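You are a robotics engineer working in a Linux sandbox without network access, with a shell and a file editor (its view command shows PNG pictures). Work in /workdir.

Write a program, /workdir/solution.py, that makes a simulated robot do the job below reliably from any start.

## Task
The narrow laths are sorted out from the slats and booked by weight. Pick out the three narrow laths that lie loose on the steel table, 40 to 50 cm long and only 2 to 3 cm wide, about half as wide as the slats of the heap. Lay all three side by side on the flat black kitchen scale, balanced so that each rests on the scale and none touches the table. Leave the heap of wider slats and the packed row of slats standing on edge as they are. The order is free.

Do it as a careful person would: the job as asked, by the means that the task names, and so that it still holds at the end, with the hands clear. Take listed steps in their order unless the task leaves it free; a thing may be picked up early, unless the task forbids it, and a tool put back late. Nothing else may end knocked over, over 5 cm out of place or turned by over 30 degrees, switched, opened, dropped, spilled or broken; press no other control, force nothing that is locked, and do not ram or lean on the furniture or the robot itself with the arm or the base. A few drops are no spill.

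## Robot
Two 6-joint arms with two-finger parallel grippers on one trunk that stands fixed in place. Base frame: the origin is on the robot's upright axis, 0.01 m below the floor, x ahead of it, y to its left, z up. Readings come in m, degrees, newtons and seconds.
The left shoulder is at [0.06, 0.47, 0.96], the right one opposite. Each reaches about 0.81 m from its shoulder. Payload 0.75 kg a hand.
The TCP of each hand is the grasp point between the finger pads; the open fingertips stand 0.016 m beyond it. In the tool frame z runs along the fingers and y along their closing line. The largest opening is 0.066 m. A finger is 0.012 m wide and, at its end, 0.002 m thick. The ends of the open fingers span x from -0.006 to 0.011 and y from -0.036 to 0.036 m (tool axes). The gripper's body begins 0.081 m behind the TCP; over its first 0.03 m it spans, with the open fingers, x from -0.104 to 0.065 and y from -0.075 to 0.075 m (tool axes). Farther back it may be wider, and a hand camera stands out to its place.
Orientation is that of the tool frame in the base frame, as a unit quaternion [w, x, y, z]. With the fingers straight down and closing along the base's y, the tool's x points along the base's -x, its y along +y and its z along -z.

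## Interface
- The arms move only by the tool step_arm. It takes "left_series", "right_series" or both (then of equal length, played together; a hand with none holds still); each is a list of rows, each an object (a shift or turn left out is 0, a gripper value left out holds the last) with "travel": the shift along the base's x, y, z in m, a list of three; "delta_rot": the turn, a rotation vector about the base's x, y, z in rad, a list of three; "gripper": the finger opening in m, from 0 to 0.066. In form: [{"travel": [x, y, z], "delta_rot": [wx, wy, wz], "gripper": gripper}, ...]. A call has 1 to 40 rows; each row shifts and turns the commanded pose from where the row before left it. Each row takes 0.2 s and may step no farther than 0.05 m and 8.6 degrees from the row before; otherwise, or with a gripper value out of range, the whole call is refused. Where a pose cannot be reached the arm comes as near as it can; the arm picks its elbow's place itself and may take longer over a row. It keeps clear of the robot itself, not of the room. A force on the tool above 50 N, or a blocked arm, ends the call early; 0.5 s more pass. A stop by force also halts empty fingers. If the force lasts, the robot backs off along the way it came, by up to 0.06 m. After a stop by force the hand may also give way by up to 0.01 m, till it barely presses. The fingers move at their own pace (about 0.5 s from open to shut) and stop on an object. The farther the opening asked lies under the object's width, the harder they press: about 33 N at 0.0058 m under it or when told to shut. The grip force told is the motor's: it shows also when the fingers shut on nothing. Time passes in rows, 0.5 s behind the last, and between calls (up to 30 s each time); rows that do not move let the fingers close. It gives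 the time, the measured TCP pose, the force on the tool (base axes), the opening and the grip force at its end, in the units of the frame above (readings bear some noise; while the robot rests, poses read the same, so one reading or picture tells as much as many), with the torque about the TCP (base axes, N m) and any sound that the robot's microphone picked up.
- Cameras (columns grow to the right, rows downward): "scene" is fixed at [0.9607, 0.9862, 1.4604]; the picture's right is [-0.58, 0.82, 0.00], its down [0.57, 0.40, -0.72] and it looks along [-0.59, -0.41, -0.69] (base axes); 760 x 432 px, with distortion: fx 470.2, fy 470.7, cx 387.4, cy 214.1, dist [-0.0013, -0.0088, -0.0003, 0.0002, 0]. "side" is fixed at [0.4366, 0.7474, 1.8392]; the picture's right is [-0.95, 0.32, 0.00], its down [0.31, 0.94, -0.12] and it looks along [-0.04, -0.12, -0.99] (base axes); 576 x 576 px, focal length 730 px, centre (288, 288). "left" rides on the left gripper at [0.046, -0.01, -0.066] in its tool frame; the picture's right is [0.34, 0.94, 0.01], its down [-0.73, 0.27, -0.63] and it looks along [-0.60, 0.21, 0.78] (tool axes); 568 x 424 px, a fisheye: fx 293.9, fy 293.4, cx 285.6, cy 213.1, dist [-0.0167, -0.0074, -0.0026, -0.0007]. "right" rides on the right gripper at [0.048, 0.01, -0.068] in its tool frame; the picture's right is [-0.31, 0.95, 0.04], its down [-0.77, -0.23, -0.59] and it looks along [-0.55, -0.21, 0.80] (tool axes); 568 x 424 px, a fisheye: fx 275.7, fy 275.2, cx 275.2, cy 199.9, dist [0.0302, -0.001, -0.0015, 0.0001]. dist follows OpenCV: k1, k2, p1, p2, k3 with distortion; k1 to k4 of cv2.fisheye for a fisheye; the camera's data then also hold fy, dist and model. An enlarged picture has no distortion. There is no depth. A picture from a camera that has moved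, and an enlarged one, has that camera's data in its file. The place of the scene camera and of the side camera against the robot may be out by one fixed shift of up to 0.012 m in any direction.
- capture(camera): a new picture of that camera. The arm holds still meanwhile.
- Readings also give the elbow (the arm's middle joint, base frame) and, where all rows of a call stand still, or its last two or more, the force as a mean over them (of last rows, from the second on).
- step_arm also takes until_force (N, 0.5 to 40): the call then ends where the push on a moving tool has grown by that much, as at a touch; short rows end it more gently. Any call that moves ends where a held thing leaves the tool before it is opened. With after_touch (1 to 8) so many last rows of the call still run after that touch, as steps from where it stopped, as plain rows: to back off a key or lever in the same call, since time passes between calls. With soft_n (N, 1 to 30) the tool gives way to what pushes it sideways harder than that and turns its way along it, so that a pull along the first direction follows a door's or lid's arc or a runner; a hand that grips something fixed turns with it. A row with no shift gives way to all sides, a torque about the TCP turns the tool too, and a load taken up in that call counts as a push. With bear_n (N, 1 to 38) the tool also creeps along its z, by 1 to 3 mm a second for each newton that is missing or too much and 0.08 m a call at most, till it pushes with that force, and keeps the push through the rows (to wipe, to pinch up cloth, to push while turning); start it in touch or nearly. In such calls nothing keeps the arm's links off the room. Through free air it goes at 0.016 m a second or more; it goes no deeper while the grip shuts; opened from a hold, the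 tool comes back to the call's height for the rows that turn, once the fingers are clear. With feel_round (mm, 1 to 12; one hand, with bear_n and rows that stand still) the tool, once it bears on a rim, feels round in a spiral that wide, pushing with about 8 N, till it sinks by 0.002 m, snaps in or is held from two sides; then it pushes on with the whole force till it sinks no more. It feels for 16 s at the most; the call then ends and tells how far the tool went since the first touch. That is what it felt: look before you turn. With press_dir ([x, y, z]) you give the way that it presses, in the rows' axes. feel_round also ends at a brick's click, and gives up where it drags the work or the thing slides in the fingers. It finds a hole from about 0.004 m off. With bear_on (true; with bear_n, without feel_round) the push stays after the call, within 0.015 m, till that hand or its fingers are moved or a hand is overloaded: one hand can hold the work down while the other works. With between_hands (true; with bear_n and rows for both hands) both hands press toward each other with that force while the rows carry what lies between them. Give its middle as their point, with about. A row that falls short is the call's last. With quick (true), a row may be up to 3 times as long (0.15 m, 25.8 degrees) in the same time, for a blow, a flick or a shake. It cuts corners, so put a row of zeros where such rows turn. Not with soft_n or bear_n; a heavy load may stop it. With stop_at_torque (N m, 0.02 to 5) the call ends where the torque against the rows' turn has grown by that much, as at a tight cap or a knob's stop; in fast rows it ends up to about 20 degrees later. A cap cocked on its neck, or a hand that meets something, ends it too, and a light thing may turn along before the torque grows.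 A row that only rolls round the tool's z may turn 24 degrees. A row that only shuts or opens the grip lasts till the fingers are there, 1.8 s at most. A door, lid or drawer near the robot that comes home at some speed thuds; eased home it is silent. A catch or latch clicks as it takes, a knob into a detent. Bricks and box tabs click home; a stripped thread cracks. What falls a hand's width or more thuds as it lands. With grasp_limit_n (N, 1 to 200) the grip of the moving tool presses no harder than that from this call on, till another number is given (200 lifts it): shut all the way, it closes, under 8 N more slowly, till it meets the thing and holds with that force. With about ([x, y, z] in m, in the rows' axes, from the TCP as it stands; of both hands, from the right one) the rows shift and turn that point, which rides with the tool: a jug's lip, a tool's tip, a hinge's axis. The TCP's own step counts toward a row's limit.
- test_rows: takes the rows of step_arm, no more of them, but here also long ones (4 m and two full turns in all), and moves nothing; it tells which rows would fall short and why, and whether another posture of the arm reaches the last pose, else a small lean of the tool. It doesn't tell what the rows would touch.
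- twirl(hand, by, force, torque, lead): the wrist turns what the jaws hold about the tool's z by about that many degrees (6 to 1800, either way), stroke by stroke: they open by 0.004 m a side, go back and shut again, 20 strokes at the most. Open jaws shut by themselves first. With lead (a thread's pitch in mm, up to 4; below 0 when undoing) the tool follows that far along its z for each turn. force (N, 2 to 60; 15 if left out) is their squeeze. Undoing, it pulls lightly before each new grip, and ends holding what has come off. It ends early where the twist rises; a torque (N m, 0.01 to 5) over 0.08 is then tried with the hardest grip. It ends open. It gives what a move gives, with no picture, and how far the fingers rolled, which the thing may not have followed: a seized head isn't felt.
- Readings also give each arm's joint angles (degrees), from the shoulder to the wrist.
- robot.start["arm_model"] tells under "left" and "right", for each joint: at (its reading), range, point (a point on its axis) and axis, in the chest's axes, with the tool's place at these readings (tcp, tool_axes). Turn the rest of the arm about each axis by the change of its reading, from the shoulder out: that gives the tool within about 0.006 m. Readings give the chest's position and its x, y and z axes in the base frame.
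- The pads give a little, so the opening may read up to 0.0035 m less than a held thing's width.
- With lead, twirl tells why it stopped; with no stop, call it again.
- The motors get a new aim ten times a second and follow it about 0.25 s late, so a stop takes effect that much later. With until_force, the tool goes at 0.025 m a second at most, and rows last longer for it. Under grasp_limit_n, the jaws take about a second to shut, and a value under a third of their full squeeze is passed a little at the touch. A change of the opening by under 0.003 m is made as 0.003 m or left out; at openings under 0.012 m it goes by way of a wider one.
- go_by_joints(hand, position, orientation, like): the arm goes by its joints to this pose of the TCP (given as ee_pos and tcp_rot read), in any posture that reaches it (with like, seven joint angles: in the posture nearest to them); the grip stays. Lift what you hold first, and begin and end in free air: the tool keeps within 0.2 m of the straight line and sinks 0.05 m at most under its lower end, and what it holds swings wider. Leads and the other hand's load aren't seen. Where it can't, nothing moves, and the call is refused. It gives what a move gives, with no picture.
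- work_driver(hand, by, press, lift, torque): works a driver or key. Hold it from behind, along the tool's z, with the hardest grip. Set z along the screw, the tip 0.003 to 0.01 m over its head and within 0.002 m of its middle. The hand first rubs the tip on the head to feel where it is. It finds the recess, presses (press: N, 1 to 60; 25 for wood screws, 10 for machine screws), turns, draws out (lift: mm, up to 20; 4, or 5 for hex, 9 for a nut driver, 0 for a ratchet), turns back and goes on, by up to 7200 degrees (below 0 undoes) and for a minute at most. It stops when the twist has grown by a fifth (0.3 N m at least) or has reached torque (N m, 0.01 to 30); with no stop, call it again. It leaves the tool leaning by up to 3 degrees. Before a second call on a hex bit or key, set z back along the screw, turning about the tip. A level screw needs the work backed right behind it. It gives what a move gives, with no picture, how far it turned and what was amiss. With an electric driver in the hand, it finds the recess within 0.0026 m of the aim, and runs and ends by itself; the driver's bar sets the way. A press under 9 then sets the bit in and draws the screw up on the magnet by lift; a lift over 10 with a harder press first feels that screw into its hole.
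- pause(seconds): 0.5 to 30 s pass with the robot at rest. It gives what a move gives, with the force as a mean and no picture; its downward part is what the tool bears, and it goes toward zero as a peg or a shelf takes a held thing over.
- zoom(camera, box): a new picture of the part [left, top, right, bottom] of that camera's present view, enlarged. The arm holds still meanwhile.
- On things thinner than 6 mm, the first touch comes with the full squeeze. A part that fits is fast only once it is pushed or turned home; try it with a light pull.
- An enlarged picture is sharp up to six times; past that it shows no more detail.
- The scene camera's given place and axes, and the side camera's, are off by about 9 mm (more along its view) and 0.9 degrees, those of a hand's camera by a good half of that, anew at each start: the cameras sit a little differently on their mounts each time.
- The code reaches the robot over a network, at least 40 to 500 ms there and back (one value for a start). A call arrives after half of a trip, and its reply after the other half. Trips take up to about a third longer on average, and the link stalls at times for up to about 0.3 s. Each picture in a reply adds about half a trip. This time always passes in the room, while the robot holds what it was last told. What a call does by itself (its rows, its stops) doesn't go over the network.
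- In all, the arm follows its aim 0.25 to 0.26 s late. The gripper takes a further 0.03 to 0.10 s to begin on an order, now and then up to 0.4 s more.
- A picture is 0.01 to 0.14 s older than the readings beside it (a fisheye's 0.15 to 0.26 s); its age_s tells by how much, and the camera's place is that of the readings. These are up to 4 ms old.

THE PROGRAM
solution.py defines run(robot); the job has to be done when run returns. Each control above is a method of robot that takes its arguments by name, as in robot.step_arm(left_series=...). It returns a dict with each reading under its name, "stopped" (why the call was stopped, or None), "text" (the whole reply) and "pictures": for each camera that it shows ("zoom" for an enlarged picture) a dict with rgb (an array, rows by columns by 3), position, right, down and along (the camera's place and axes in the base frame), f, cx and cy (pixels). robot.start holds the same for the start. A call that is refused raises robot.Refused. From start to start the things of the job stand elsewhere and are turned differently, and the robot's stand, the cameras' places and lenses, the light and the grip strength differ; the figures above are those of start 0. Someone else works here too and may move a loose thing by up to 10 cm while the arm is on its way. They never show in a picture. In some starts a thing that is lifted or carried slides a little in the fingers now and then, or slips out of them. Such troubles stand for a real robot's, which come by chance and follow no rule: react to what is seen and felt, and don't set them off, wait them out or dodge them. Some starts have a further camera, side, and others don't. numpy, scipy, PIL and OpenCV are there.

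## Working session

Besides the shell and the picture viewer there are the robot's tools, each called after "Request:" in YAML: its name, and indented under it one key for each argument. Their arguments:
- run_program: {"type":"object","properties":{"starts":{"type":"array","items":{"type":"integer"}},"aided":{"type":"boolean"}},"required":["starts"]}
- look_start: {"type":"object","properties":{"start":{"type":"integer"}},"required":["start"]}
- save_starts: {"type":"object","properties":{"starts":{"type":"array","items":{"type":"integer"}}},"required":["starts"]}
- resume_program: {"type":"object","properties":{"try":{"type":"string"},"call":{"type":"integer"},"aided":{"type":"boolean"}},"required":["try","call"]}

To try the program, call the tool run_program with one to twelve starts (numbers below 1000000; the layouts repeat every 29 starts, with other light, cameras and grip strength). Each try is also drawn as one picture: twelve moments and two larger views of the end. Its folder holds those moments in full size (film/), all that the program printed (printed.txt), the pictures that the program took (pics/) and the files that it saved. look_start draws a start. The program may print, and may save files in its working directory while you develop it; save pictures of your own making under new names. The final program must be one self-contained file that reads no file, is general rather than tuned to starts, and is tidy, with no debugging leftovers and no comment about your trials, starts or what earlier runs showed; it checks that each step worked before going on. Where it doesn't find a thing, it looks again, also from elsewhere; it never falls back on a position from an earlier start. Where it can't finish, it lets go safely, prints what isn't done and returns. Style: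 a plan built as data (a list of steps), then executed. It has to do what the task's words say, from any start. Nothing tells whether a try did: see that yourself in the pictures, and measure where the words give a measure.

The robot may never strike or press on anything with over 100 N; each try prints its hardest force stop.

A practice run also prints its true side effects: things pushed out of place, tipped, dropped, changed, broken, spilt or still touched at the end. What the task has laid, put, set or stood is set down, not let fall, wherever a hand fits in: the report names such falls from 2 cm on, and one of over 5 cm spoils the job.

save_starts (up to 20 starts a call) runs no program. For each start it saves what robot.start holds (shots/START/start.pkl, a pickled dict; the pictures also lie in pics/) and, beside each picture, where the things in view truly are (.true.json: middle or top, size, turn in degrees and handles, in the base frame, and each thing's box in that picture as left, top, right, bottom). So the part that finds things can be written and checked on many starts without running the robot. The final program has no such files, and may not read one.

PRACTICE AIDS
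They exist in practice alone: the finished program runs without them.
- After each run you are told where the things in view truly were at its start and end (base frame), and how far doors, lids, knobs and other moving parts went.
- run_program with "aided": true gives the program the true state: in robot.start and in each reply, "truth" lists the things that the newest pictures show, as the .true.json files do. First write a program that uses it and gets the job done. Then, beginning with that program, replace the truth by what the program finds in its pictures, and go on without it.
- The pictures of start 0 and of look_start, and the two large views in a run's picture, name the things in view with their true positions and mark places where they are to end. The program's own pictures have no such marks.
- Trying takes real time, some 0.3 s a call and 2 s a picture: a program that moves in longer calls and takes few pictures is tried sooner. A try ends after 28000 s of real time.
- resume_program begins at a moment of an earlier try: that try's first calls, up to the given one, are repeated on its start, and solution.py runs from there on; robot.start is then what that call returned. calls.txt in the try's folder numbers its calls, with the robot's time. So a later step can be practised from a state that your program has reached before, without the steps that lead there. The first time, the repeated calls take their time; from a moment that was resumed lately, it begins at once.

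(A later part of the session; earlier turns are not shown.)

View /workdir/dev/v.png

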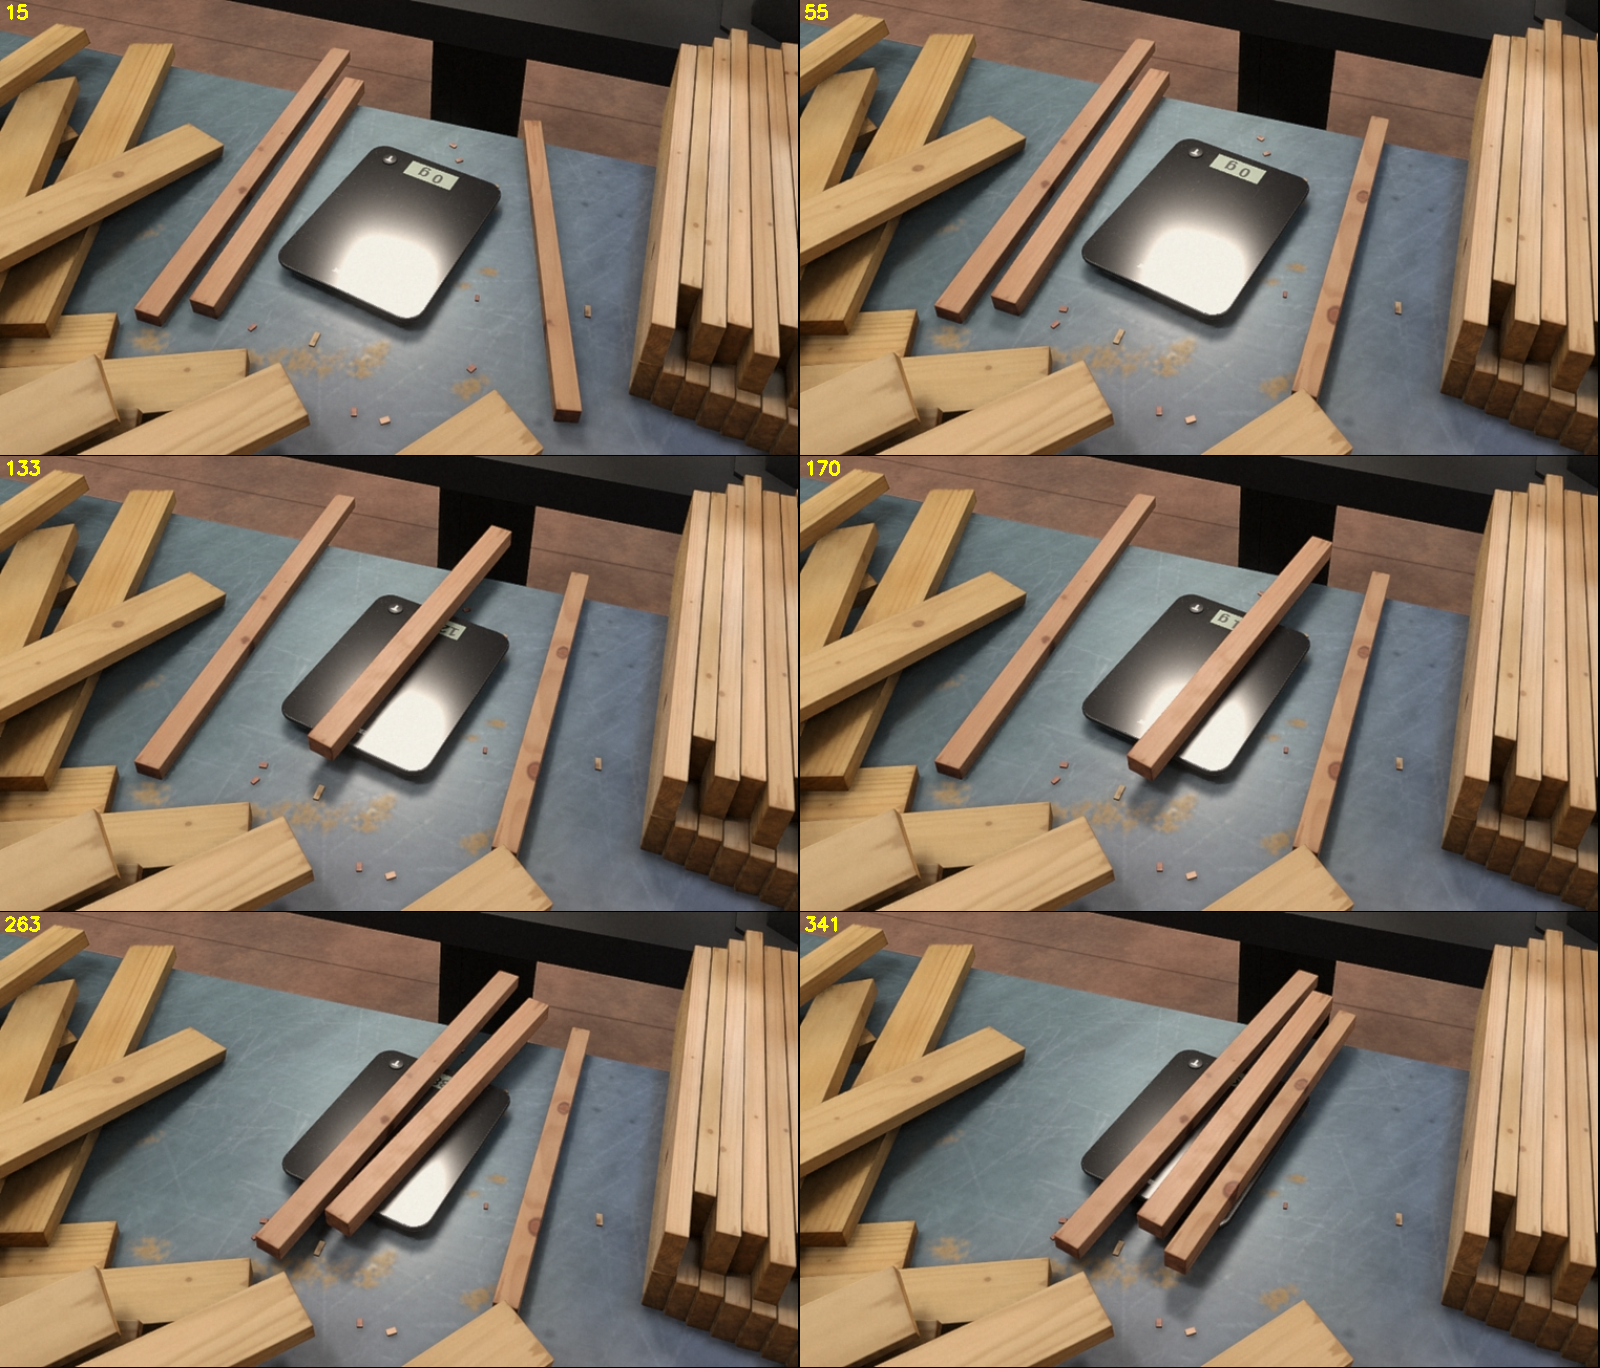

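```bash
cd /workdir/dev && wc -l p*.py && cat p0_head.py p1_view.py
```

```text
   94 p0_head.py
  127 p1_view.py
  379 p2_fit.py
  322 p3_find.py
  148 p4_kin.py
  186 p5_plan.py
  419 p6_job.py
 1675 total
"""Lay the three narrow laths side by side on the kitchen scale."""
import itertools
from collections import namedtuple

import cv2
import numpy as np
from scipy.linalg import block_diag
from scipy.spatial.transform import Rotation

DEG = np.pi / 180
HANDS = ("left", "right")
UP = np.array([0.0, 0.0, 1.0])
FINGERS_DOWN = np.diag([-1.0, 1.0, -1.0])
BALL = np.array([np.array(p) / np.linalg.norm(p) for p in itertools.product((-1, 0, 1), repeat=3) if any(p)])

# The robot. Finger corners are in tool axes, with y counted from the inner face of the tip.
SHOULDER = {"left": np.array([0.06, 0.47, 0.96]), "right": np.array([0.06, -0.47, 0.96])}
UPPER_ARM, FOREARM, HAND_LENGTH = 0.306, 0.3, 0.2
EASY_REACH, FULL_REACH = 0.55, 0.572  # From the shoulder to the wrist.
WIDE_OPEN = 0.066
TIP_NEAR, TIP_FAR, TIP_BACK = (0.011, 0.0, 0.016), (0.001, 0.0, 0.016), (0.011, 0.0016, 0.016)
ROOT_NEAR, ROOT_FAR, ROOT_BACK = (0.0231, 0.0047, -0.0388), (-0.0215, 0.0055, -0.053), (0.0226, 0.0225, -0.0378)
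FINGER_BLADE = (TIP_NEAR, TIP_FAR, TIP_BACK, ROOT_NEAR, ROOT_FAR, ROOT_BACK)
FINGER_KNUCKLE = (ROOT_NEAR, ROOT_FAR, ROOT_BACK, (0.029, 0.025, -0.043), (0.030, 0.027, -0.054),
                  (0.030, 0.006, -0.053), (0.023, 0.026, -0.075), (0.023, 0.005, -0.075), (-0.02, 0.005, -0.075))
RAIL_CORNERS = list(itertools.product((-0.02, 0.02), (-0.075, -0.04, 0.04, 0.075), (-0.097,)))  # From the fingertips.

# First guesses only: all sizes and heights are measured from the pictures.
BENCH_HEIGHT = 0.78
SCALE_SIZE = (0.22, 0.17, 0.018)
LATH_SIZE = (0.45, 0.026, 0.020)
LATH_SMALLEST, LATH_LARGEST = (0.36, 0.013, 0.011), (0.55, 0.036, 0.035)
LATH_COUNT = 3
LATH_GAP = 0.015  # Just room for a finger between neighbours on the scale.


# ---------------------------------------------------------------- geometry

def turn(rotvec):
    return Rotation.from_rotvec(rotvec).as_matrix()


def rotvec_of(matrix):
    return Rotation.from_matrix(matrix).as_rotvec()


def attitude(yaw, pitch=0.0, roll=0.0):
    """Axes of a long thing: x along it, a positive pitch lowers its far end."""
    return Rotation.from_euler("ZYX", [yaw, pitch, roll]).as_matrix()


def tool_axes(yaw, pitch=0.0, roll=0.0):
    """Fingers down and closing across `yaw`; pitch points them ahead, roll to the left."""
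    angles = np.stack(np.broadcast_arrays(yaw, roll, -pitch), axis=-1)
    return Rotation.from_euler("ZXY", angles).as_matrix() @ FINGERS_DOWN


def half_turn(angle):
    """The angle of an undirected line, within +-90 degrees."""
    return (angle + np.pi / 2) % np.pi - np.pi / 2


def tool_pose(reading, hand):
    w, x, y, z = reading[hand + "_tcp_rot"]
    return np.array(reading[hand + "_ee_pos"]), Rotation.from_quat([x, y, z, w]).as_matrix()


def sample(image, pixels, outside=0.0):
    """Bilinear lookup at an array of (column, row) pairs."""
    if not pixels.size:
        return np.zeros(pixels.shape[:-1] + image.shape[2:])
    grid = pixels.reshape(len(pixels), -1, 2).astype(np.float32)
    values = cv2.remap(image, grid, None, cv2.INTER_LINEAR, borderValue=(outside,) * 4)
    return values.reshape(pixels.shape[:-1] + image.shape[2:])


def line_samples(a, b, count):
    """Points spread over the segment from a to b, and its direction at each."""
    a, b = np.asarray(a, float), np.asarray(b, float)
    points = a + ((np.arange(count) + 0.5) / count)[:, None] * (b - a)
    return points, np.tile((b - a) / np.linalg.norm(b - a), (count, 1))


class Estimate:
    """Numbers to be fitted, with a Gaussian prior round `mean`."""

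    def __init__(self, value, sigma):
        self.value = np.array(value, float)
        self.trust(sigma)

    def trust(self, sigma):
        self.mean = self.value.copy()
        self.sigma = np.broadcast_to(np.array(sigma, float), self.value.shape).copy()


# ---------------------------------------------------------------- pictures

class View:
    """A picture with its camera. `error` shifts and turns the camera about `pivot`."""

    def __init__(self, picture, error, pivot=None):
        self.picture, self.error = picture, error
        self.given_place = np.array(picture["position"], float)
        self.given_axes = np.array([picture["right"], picture["down"], picture["along"]], float).T
        self.pivot = self.given_place if pivot is None else pivot
        rgb = cv2.GaussianBlur(np.asarray(picture["rgb"], np.float32), (0, 0), 0.7)
        red, blue = rgb[..., 0], rgb[..., 2]
        # Warmth tells wood (above 0) from the scale (0) and the steel (below 0).
        self.tones = np.dstack([(red - blue) / (red + blue + 20), np.log(rgb.mean(axis=2) + 10)])
        self.rgb = rgb
        self.usable = np.zeros(red.shape, np.float32)
        self.usable[2:-2, 2:-2] = 1

    def mounted_place(self):
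        return self.given_place

    def known_error(self):
        return np.zeros(6)

    def whole_error(self):
        return self.known_error() + self.error.value

    def place(self):
        error = self.whole_error()
        return self.pivot + error[:3] + turn(error[3:]) @ (self.mounted_place() - self.pivot)

    def project(self, points, errors=None):
        """Pixels of base-frame points; with `errors`, one set for each trial error."""
        error = self.known_error() + (self.error.value if errors is None else errors)
        shift = error[:3] if errors is None else error[:, None, :3]
        local = (points - self.pivot - shift) @ turn(error[..., 3:])
        return self.lens((local + self.pivot - self.mounted_place()) @ self.given_axes)

    def lens(self, local):
        x, y, z = local[..., 0], local[..., 1], local[..., 2]
        picture = self.picture
        if picture.get("model") == "fisheye":
            k = picture["dist"]
            radius = np.hypot(x, y) + 1e-9
            angle = np.minimum(np.arctan2(radius, z), 1.4)
            a2 = angle * angle
            gain = angle * (1 + a2 * (k[0] + a2 * (k[1] + a2 * (k[2] + a2 * k[3])))) / radius
            gain = np.where(angle < 1.4, gain, 3 / radius)
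            x, y = x * gain, y * gain
        else:
            depth = np.maximum(z, 1e-3)
            x, y = np.clip(x / depth, -1.5, 1.5), np.clip(y / depth, -1.5, 1.5)
            if picture.get("dist") is not None:
                k1, k2, p1, p2, k3 = picture["dist"]
                r2 = x * x + y * y
                gain = 1 + r2 * (k1 + r2 * (k2 + r2 * k3))
                x, y = (x * gain + 2 * p1 * x * y + p2 * (r2 + 2 * x * x),
                        y * gain + 2 * p2 * x * y + p1 * (r2 + 2 * y * y))
        return np.stack([picture["cx"] + picture["f"] * x,
                         picture["cy"] + picture.get("fy", picture["f"]) * y], axis=-1)

    def blank(self, points, margin=0):
        """Leave out of use whatever the convex hull of the points covers."""
        hull = cv2.convexHull(np.round(self.project(points)).astype(np.int32))
        cv2.fillConvexPoly(self.usable, hull, 0)
        if margin:
            cv2.polylines(self.usable, [hull], True, 0, 2 * margin)

    def blank_arm(self, reading, hand):
        tcp, axes = tool_pose(reading, hand)
        elbow, wrist = np.array(reading[hand + "_elbow"]), tcp - HAND_LENGTH * axes[:, 2]
        ahead = self.given_axes[:, 2]
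        for a, b, radius in ((SHOULDER[hand], elbow, 0.05), (elbow, wrist, 0.06),
                             (wrist, tcp + axes @ (0, 0, -0.09), 0.05),
                             (tcp + axes @ (0, -0.06, -0.09), tcp + axes @ (0, 0.06, -0.09), 0.04),
                             (tcp + axes @ (0.05, 0, -0.08), tcp + axes @ (-0.09, 0, -0.11), 0.035),
                             (tcp + axes @ (0, 0, -0.06), tcp, 0.04)):
            if min((a - self.given_place) @ ahead, (b - self.given_place) @ ahead) > 2 * radius:
                self.blank(np.vstack([a + radius * BALL, b + radius * BALL]))

    def sees(self, points):
        return sample(self.usable, self.project(points)) > 0.99

    def slopes(self, points, gradients):
        """How pixel offsets with these gradients depend on the camera's estimates."""
        lever = points - self.pivot - self.whole_error()[:3]
        return [(self.error, -np.hstack([gradients, np.cross(lever, gradients)]))]


class HandView(View):
    """A hand camera's picture. The arm's joint offsets explain most of how far the tool
    truly is from its reading; `error` is the rest."""

    def __init__(self, picture, reading, arm):
        tcp, self.read_axes = tool_pose(reading, arm.hand)
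        super().__init__(picture, Estimate(np.zeros(6), [0.002] * 3 + [0.6 * DEG] * 3), tcp)
        self.arm, self.reading, self.opening = arm, reading, reading[arm.hand + "_width"]
        self.jacobian = arm.forward(arm.angles(reading))[2]
        rows, columns = np.indices(self.usable.shape)
        self.usable[np.hypot(columns - picture["cx"], rows - picture["cy"]) > 0.47 * self.usable.shape[1]] = 0

    def mounted_place(self):
        return self.given_place + self.read_axes @ self.arm.mount.value

    def known_error(self):
        return self.jacobian @ self.arm.offsets.value

    def tool(self):
        """The true pose of the tool."""
        error = self.whole_error()
        return self.pivot + error[:3], turn(error[3:]) @ self.read_axes

    def slopes(self, points, gradients):
        (_, slope), = super().slopes(points, gradients)
        return [(self.error, slope), (self.arm.offsets, slope @ self.jacobian)]

    def on_finger(self, points, side):
        tcp, axes = self.tool()
        return tcp + ((np.asarray(points) + (0, self.opening / 2, 0)) * (1, side, 1)) @ axes.T

    def blank_robot(self):
        for side, part in itertools.product((-1, 1), (FINGER_BLADE, FINGER_KNUCKLE)):
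            ends = np.array(list(itertools.combinations(part, 2)))
            self.blank(self.on_finger(np.vstack([part, ends.mean(axis=1)]), side), margin=6)
        self.blank_arm(self.reading, HANDS[1 - HANDS.index(self.arm.hand)])
```

```bash
cd /workdir/dev && cat p6_job.py
```

```text
# ---------------------------------------------------------------- looking

class Eyes:
    """Takes the pictures and keeps the cameras' calibration."""

    def __init__(self, link, bench):
        self.link, self.bench = link, bench
        self.fixed = {name: View(picture, bench.add(Estimate(np.zeros(6), [0.009] * 3 + [0.7 * DEG] * 3)))
                      for name, picture in link.robot.start["pictures"].items() if name not in HANDS}
        self.finger_views = {hand: [] for hand in HANDS}
        self.registered = set()

    def hand_view(self, arm):
        self.link.reading = self.link.robot.pause(seconds=0.5)
        picture = self.link.robot.capture(camera=arm.hand)["pictures"][arm.hand]
        finger_views = self.finger_views[arm.hand]
        if len(finger_views) < 4 and arm.opening > WIDE_OPEN - 0.005:
            finger_views.append(HandView(picture, self.link.reading, arm))
            find_mount(finger_views)
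        return HandView(picture, self.link.reading, arm)

    def fixed_views(self):
        """The fixed cameras' views, enlarged round the scale once that is known."""
        views, robot = [], self.link.robot
        for name, whole in self.fixed.items():
            if self.bench.scale is None:
                picture = robot.capture(camera=name)["pictures"][name]
            else:
                corners = whole.project(self.bench.scale.foot + BALL[BALL[:, 2] == 0] * 0.4)
                box = np.clip([corners.min(axis=0), corners.max(axis=0)], 0, whole.usable.shape[::-1])
                picture = robot.zoom(camera=name, box=box.astype(int).ravel().tolist())["pictures"]["zoom"]
            views.append(View(picture, whole.error))
            for hand in HANDS:
                views[-1].blank_arm(self.link.reading, hand)
        return views

    def hidden_share(self, centres, radius):
        """How much of the table round the scale balls at these centres would hide, summed over the fixed cameras."""
        if self.bench.scale is None:
            return 0.0
        targets, share = self.bench.scale.foot + 0.25 * BALL * (1, 1, 0), 0.0
        for view in self.fixed.values():
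            rays, offsets = targets - view.given_place, centres - view.given_place
            ahead = np.maximum(rays @ offsets.T / np.linalg.norm(rays, axis=1, keepdims=True), 0)
            share += np.mean(np.any(np.sum(offsets ** 2, axis=1) - ahead ** 2 < radius ** 2, axis=1))
        return share

    def register(self, views):
        """Place the cameras that are new to the bench: first by the scale, then by the laths too."""
        bench = self.bench
        cameras = [view.arm.hand if isinstance(view, HandView) else view.error for view in views]
        fresh = [(view, [0.02, 0.02, 0.01] + [3 * DEG] * 3 if camera in HANDS else 1.3 * view.error.sigma)
                 for camera, view in zip(cameras, views) if camera not in self.registered]
        if not self.registered:
            seen = bench.sight_scale(views)
            bench.scale.set_pose(seen.foot, seen.axes)
        for _ in range(2 if fresh else 0):
            for view, sigma in fresh:
                register(view, bench.things, sigma)
            bench.adjust(views)
            bench.find_display(views)
            bench.locate_laths(views)
        self.registered.update(cameras)

    def look(self, arm, nudged):
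        """Bring the bench and the arm's true pose up to date; the `nudged` things may have shifted a little."""
        view = self.hand_view(arm)
        view.blank_robot()
        for thing in nudged:
            self.bench.loosen(thing, Bench.NUDGED)
        self.bench.adjust([view])
        register(view, self.bench.things, [0.005] * 3 + [1.5 * DEG] * 3)
        self.take_in(view, self.fixed_views())

    def look_at_held(self, arm, lath):
        """The same with a lath in the hand, which may have tipped or slid between the fingers."""
        view = self.hand_view(arm)
        view.blank_robot()
        view.error.value = arm.seen_error.copy()
        (tcp, axes), fixed = view.tool(), self.fixed_views()
        find_slip([view, *fixed], lath, tcp + 0.008 * axes[:, 2])
        self.bench.loosen(lath, Bench.CARRIED)
        self.take_in(view, fixed)

    def take_in(self, view, fixed):
        self.bench.loosen(view.arm.offsets, 0.1 * DEG)
        self.bench.update([view, *fixed])
        view.arm.seen_error = view.error.value


# ---------------------------------------------------------------- the job

class Job:
    """Each action of the plan is a method that checks its own result and raises Setback if it failed."""
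    ROUNDS = 14
    TRAVEL_HEIGHT = 0.24
    CARRY_CLEARANCE = 0.02

    def __init__(self, robot):
        self.link = Link(robot)
        self.arms = {hand: Arm(self.link, hand) for hand in HANDS}
        self.failed, self.safe_lever = [], 0.045
        self.idle_rounds = 0  # Rounds since a lath was last laid down as planned.
        self.hold = None  # The held lath's foot and axes, in tool axes.
        self.origin = None  # Where the held lath lay.
        self.begin_afresh(None)

    def begin_afresh(self, scale):
        """Drop all that was measured, but for roughly where the scale stands."""
        self.bench, self.ground = Bench(scale), None
        self.eyes = Eyes(self.link, self.bench)
        for arm in self.arms.values():
            arm.forget_errors()
            self.bench.add(arm.offsets)

    def run(self):
        self.execute([Step("survey")])
        for _ in range(self.ROUNDS):
            if not self.undone():
                break
            self.idle_rounds += 1
            self.execute(self.plan())
            if self.idle_rounds and self.idle_rounds % 2 == 0:
                self.begin_afresh(self.bench.scale)
            self.execute([Step("survey")])
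        self.execute([Step("rest")])
        print("Not done: " + "; ".join(self.undone()) if self.undone() else "The three laths lie side by side on the scale.")

    def plan(self):
        if self.ground is None:
            return []
        hands = [hand for hand in HANDS if hand in self.eyes.registered]
        planner = Planner(self.bench, self.ground, hands, self.failed, self.safe_lever)
        return [Step(action, move) for move in planner.moves() for action in MOVE_ACTIONS]

    def execute(self, steps):
        for step in steps:
            try:
                getattr(self, step.action)(*([] if step.move is None else [self.arms[step.move.grasp.hand], step.move]))
            except Setback as setback:
                print(f"Setback at {step.action}: {setback}")
                if step.move is not None:
                    self.recover(self.arms[step.move.grasp.hand], step.move)
                return

    def undone(self):
        scale, laths = self.bench.scale, self.bench.laths
        if scale is None:
            return ["the scale was not found"]
        counts = {"not found": LATH_COUNT - len(laths), "not laid on the scale": sum(not well_laid(lath, scale) for lath in laths)}
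        return [f"{count} of the laths {what}" for what, count in counts.items() if count]

    # Moving about

    def travel(self, arm, tcp, axes):
        """Take the open hand to a pose; a long way leads over everything on the table."""
        start, facing = arm.pose()
        height = self.bench.table.value[0] + self.TRAVEL_HEIGHT
        if np.linalg.norm(tcp - start) > 0.06:
            for point, turned in ((start, facing), (tcp, axes)):
                if point[2] < height - 0.02:
                    arm.move(arm.within_reach(np.array([*point[:2], height]), turned, EASY_REACH), turned, opening=WIDE_OPEN)
        arm.move(arm.within_reach(tcp, axes, FULL_REACH), axes, opening=WIDE_OPEN)

    def park(self, arm):
        """Draw the hand back to its shoulder, on the side where it hides least from the fixed cameras."""
        def home(yaw):
            return arm.shoulder + attitude(yaw) @ (0.24, 0, 0.18)

        def hindrance(yaw):
            wrist = home(yaw) + HAND_LENGTH * UP
            limbs = np.vstack([np.linspace(wrist, end, 6) for end in (home(yaw) + 0.05 * UP, arm.shoulder + UPPER_ARM * UP)])
            return self.eyes.hidden_share(limbs, 0.1) + 0.2 * abs(yaw)

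        yaw = min(np.sign(arm.shoulder[1]) * np.array([0, -30, -60, 30]) * DEG, key=hindrance)
        if np.linalg.norm(arm.pose()[0] - home(yaw)) > 0.05:
            self.travel(arm, home(yaw), tool_axes(yaw))

    def make_way_for(self, arm):
        for other in self.arms.values():
            if other is not arm:
                self.park(other)

    def rest(self):
        self.make_way_for(None)

    def lookout(self, arm, target):
        """The steepest pose within reach from which the target shows between the fingers, or None."""
        side = np.sign(arm.shoulder[1])
        inward = -np.sign((arm.shoulder - target) @ attitude(self.bench.scale.heading)[:, 1])
        for lean, swing in sorted(itertools.product(range(0, 31, 5), range(0, 31, 10)), key=lambda pair: 2 * pair[0] ** 2 + pair[1] ** 2):
            frame = attitude(self.bench.scale.heading + inward * swing * DEG, 0, inward * lean * DEG)
            tcp, axes = target + frame @ (-0.28, -0.05 * side, 0.29), frame @ tool_axes(0, -5 * DEG)
            if arm.reach(tcp, axes) < EASY_REACH:
                return tcp, axes
        return None

    # Finding things

    def look_round(self, poses):
        """The hand cameras' views from these (arm, pose) pairs; the arms are drawn back afterwards."""
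        views = []
        for arm, pose in poses:
            if pose is not None:
                self.make_way_for(arm)
                self.travel(arm, *pose)
                views.append(self.eyes.hand_view(arm))
        for view in views:
            view.blank_robot()
        self.rest()
        return views

    def search_scale(self):
        """Find the scale in the fixed cameras' pictures, or else by looking round with the hands."""
        if not self.idle_rounds:
            self.bench.locate_scale(self.eyes.fixed_views())
        if self.bench.scale is None:
            views = self.look_round((arm, (arm.shoulder + attitude(yaw) @ (0.38, 0, 0.16), tool_axes(yaw / 2)))
                                    for arm in self.arms.values() for yaw in np.sign(arm.shoulder[1]) * np.radians([20, -25, -60]))
            self.bench.locate_scale(views + self.eyes.fixed_views())
        if self.bench.scale is None:
            raise Setback("no camera shows the scale")

    def survey(self):
        """Look over both sides of the scale, and farther round it while laths are missing."""
        bench, hand_views = self.bench, []
        variation = attitude(2.4 * self.idle_rounds) @ (min(0.015 * self.idle_rounds, 0.045), 0, 0)
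        if bench.scale is None:
            self.search_scale()
        for spots in ([(0, 0.075), (0, -0.08)], [(0, 0), (-0.08, 0.2), (-0.08, -0.2)]):
            targets = [bench.scale.foot + attitude(bench.scale.heading) @ (*spot, 0) + variation for spot in spots]
            hand_views += self.look_round((arm, self.lookout(arm, target)) for arm in self.arms.values() for target in targets)
            views = hand_views + self.eyes.fixed_views()
            self.eyes.register(views)
            for thing in bench.things:
                bench.loosen(thing, Bench.NUDGED)
            bench.update(views, search=True)
            if len(bench.laths) == LATH_COUNT:
                break
        if not bench.laths and support(views, bench.things)[0] < 0.6:
            self.begin_afresh(None)
            raise Setback("what was taken for the scale is something else")
        self.ground = Ground(views, bench.things)

    def require(self, lath):
        if lath not in self.bench.laths:
            raise Setback("the lath is not where it was expected")

    # Picking up

    def others(self, lath):
        return [thing for thing in self.bench.things if thing is not lath]

    def grasp_pose(self, move):
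        """The TCP, axes and opening with which the fingers stand on either side of the lath."""
        lath, grasp = move.lath, move.grasp
        point = lath.foot - grasp.back * lath.axes[:, 0]
        opening = lath.size[1] + np.clip(side_room(lath, point, self.others(lath)) - 0.008, 0.009, 0.024)
        axes = tool_axes(lath.yaw, grasp.pitch - lath.value[4], grasp.roll)
        corners = np.array([(np.add(tip, (0, opening / 2, 0))) * (1, side, 1) for tip in (TIP_NEAR, TIP_FAR) for side in (-1, 1)])
        return point + (0.003 - (corners @ axes[2]).min()) * UP, axes, opening

    def hover(self, arm, move):
        self.require(move.lath)
        self.make_way_for(arm)
        tcp, axes, _ = self.grasp_pose(move)
        self.travel(arm, tcp + 0.08 * UP, axes)
        self.eyes.look(arm, [move.lath])
        self.require(move.lath)
        tcp, axes, _ = self.grasp_pose(move)
        if arm.reach(tcp, axes) > FULL_REACH + 0.012:
            raise Setback("the lath is out of reach for this grasp")
        self.check_goal(move)

    def straddle(self, arm, move):
        tcp, axes, opening = self.grasp_pose(move)
        above = (move.lath.size[2] + 0.008) * UP
        arm.move(tcp + above + 0.012 * UP, axes, 0.02, opening)
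        self.eyes.look(arm, [move.lath])
        self.require(move.lath)
        tcp, axes, opening = self.grasp_pose(move)
        arm.settle(tcp + above, axes, (0.015, max(0.0015, (opening - move.lath.size[1]) / 7), 0.01))
        miss = arm.settle(tcp, axes, (0.02, 0.008, 0.003), 0.01, tries=2)
        if miss[2] > 0.007:
            self.failed.append(move.grasp)
            raise Setback("the fingers did not get down beside the lath")

    def grip(self, arm, move):
        lath = move.lath
        arm.set_opening(0)
        if abs(arm.opening - lath.size[1]) > 0.006:
            self.failed.append(move.grasp)
            self.bench.forget(lath)
            raise Setback(f"the fingers closed to {arm.opening:.3f} m, which is not the lath's width")
        tcp, axes = arm.pose()
        along, foot = lath.axes[:, 0] @ axes * (1, 0, 1), (lath.foot - tcp) @ axes * (1, 0, 1)
        along /= np.linalg.norm(along)
        self.hold = foot, np.array([along, (0, 1, 0), np.cross(along, (0, 1, 0))]).T
        self.origin = placed(lath, lath.value[:4])

    # Carrying and laying down

    def check_held(self, arm, lath):
        if arm.opening < lath.size[1] - 0.008:
            raise Setback("the lath slipped out of the fingers")

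    def follow_held(self, arm, lath):
        tcp, axes = arm.pose()
        lath.set_pose(tcp + axes @ self.hold[0], axes @ self.hold[1])

    def measure_held(self, arm, lath):
        self.follow_held(arm, lath)
        self.eyes.look_at_held(arm, lath)
        self.check_held(arm, lath)
        if lath not in self.bench.laths:
            raise self.weak_grasp("the lath does not show where the fingers should hold it")
        tcp, axes = arm.pose()
        if not -15 * DEG < np.arcsin(axes[:, 2] @ lath.axes[:, 0]) < 42 * DEG:
            raise self.weak_grasp("the lath has tipped too far between the fingers")
        self.hold = (lath.foot - tcp) @ axes, axes.T @ lath.axes

    def weak_grasp(self, reason):
        """A setback after which laths are taken nearer their middles."""
        self.safe_lever = max(self.safe_lever - 0.02, 0.01)
        return Setback(reason)

    def holding_pose(self, move, there, height):
        """The tool's pose that holds the lath level over a place, its lowest edge so high over the table."""
        roll = move.grasp.roll
        axes = attitude(there.yaw, 0, roll) @ self.hold[1].T
        edge_up = abs(np.sin(roll)) * there.size[1] / 2
        return np.array([*there.value[:2], self.bench.table.value[0] + height + edge_up]) - axes @ self.hold[0], axes

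    def goal(self, move):
        return placed(move.lath, self.bench.scale.pose_of(move.spot))

    def check_goal(self, move):
        goal = self.goal(move)
        if side_room(goal, goal.spine(), self.others(move.lath)).min() < 0.003:
            raise Setback("the place is no longer free")

    def lift(self, arm, move):
        lath = move.lath
        for _ in range(3):
            highest = highest_on_way(self.origin, self.goal(move), self.others(lath))
            arm.settle(*self.holding_pose(move, self.origin, highest + self.CARRY_CLEARANCE), (0.02, 0.01, 0.006), 0.012, tries=2)
            self.measure_held(arm, lath)
            if not highest or lath.spine()[:, 2].min() - self.bench.table.value[0] > highest + 0.006:
                return
        raise self.weak_grasp("the lath hangs too low in this grasp")

    def carry(self, arm, move):
        lath = move.lath
        height = highest_on_way(self.origin, self.goal(move), self.others(lath)) + self.CARRY_CLEARANCE
        for _ in range(4):
            for there in way_between(lath, self.goal(move), self.ground):
                arm.glide(*self.holding_pose(move, there, height))
            self.measure_held(arm, lath)
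            self.check_goal(move)
            goal = self.goal(move)
            if np.all(np.abs((lath.spine() - goal.spine()) @ goal.axes)[:, :2] < (0.02, 0.012)):
                return
        self.failed.append(move.grasp)
        raise Setback("the lath could not be brought over its place")

    def lower(self, arm, move):
        self.set_down(arm, move, self.goal(move))

    def set_down(self, arm, move, there):
        arm.settle(*self.holding_pose(move, there, there.value[2] + 0.008), (0.012, 0.0015, 0.008), 0.008)
        miss = arm.settle(*self.holding_pose(move, there, there.value[2] - 0.002), (0.015, 0.004, 0.004), 0.006, tries=2)
        self.check_held(arm, move.lath)
        if miss[2] > 0.012:
            raise Setback("the lath met something above its place")

    def release(self, arm, move):
        lath = move.lath
        self.let_go(arm, lath)
        self.eyes.look(arm, [other for other in self.bench.laths if other.distance(lath.spine()).min() < 0.045])
        self.require(lath)
        if np.any(np.abs(self.bench.scale.spot_of(lath) - move.spot) > (0.03, 0.012, 0.008, 5 * DEG)):
            raise Setback("the lath did not come to lie in its place")
        self.idle_rounds = 0

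    def let_go(self, arm, lath):
        """Open just enough, and draw the fingers up."""
        if self.hold is not None and lath in self.bench.laths:
            self.follow_held(arm, lath)
            height, pitch = resting_pose(lath, self.bench.things)
            lath.set_pose(np.array([*lath.value[:2], self.bench.table.value[0] + height]), attitude(lath.yaw, pitch))
            self.bench.reset(lath, Bench.LAID)
        self.hold = None
        if arm.opening < lath.size[1] + 0.006 or self.link.reading[arm.hand + "_grasp_force"] > 5:
            arm.set_opening(arm.opening + 0.008)
        tcp, axes = arm.pose()
        arm.try_move(tcp + 0.03 * UP, axes, 0.008)
        arm.try_move(tcp + 0.08 * UP, axes, 0.02)
        arm.set_opening(WIDE_OPEN)

    def recover(self, arm, move):
        """Put back a lath that is still in the hand, and take the hand up."""
        if self.hold is not None:
            try:
                self.check_held(arm, move.lath)
                self.follow_held(arm, move.lath)
                height = highest_on_way(move.lath, self.origin, self.others(move.lath)) + self.CARRY_CLEARANCE
                for there in [move.lath] + way_between(move.lath, self.origin, self.ground):
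                    arm.glide(*self.holding_pose(move, there, height))
                self.set_down(arm, move, self.origin)
            except Setback as setback:
                print(f"Not put back: {setback}")
        if self.hold is not None or arm.pose()[0][2] < self.bench.table.value[0] + 0.08:
            self.let_go(arm, move.lath)


def run(robot):
    Job(robot).run()
```

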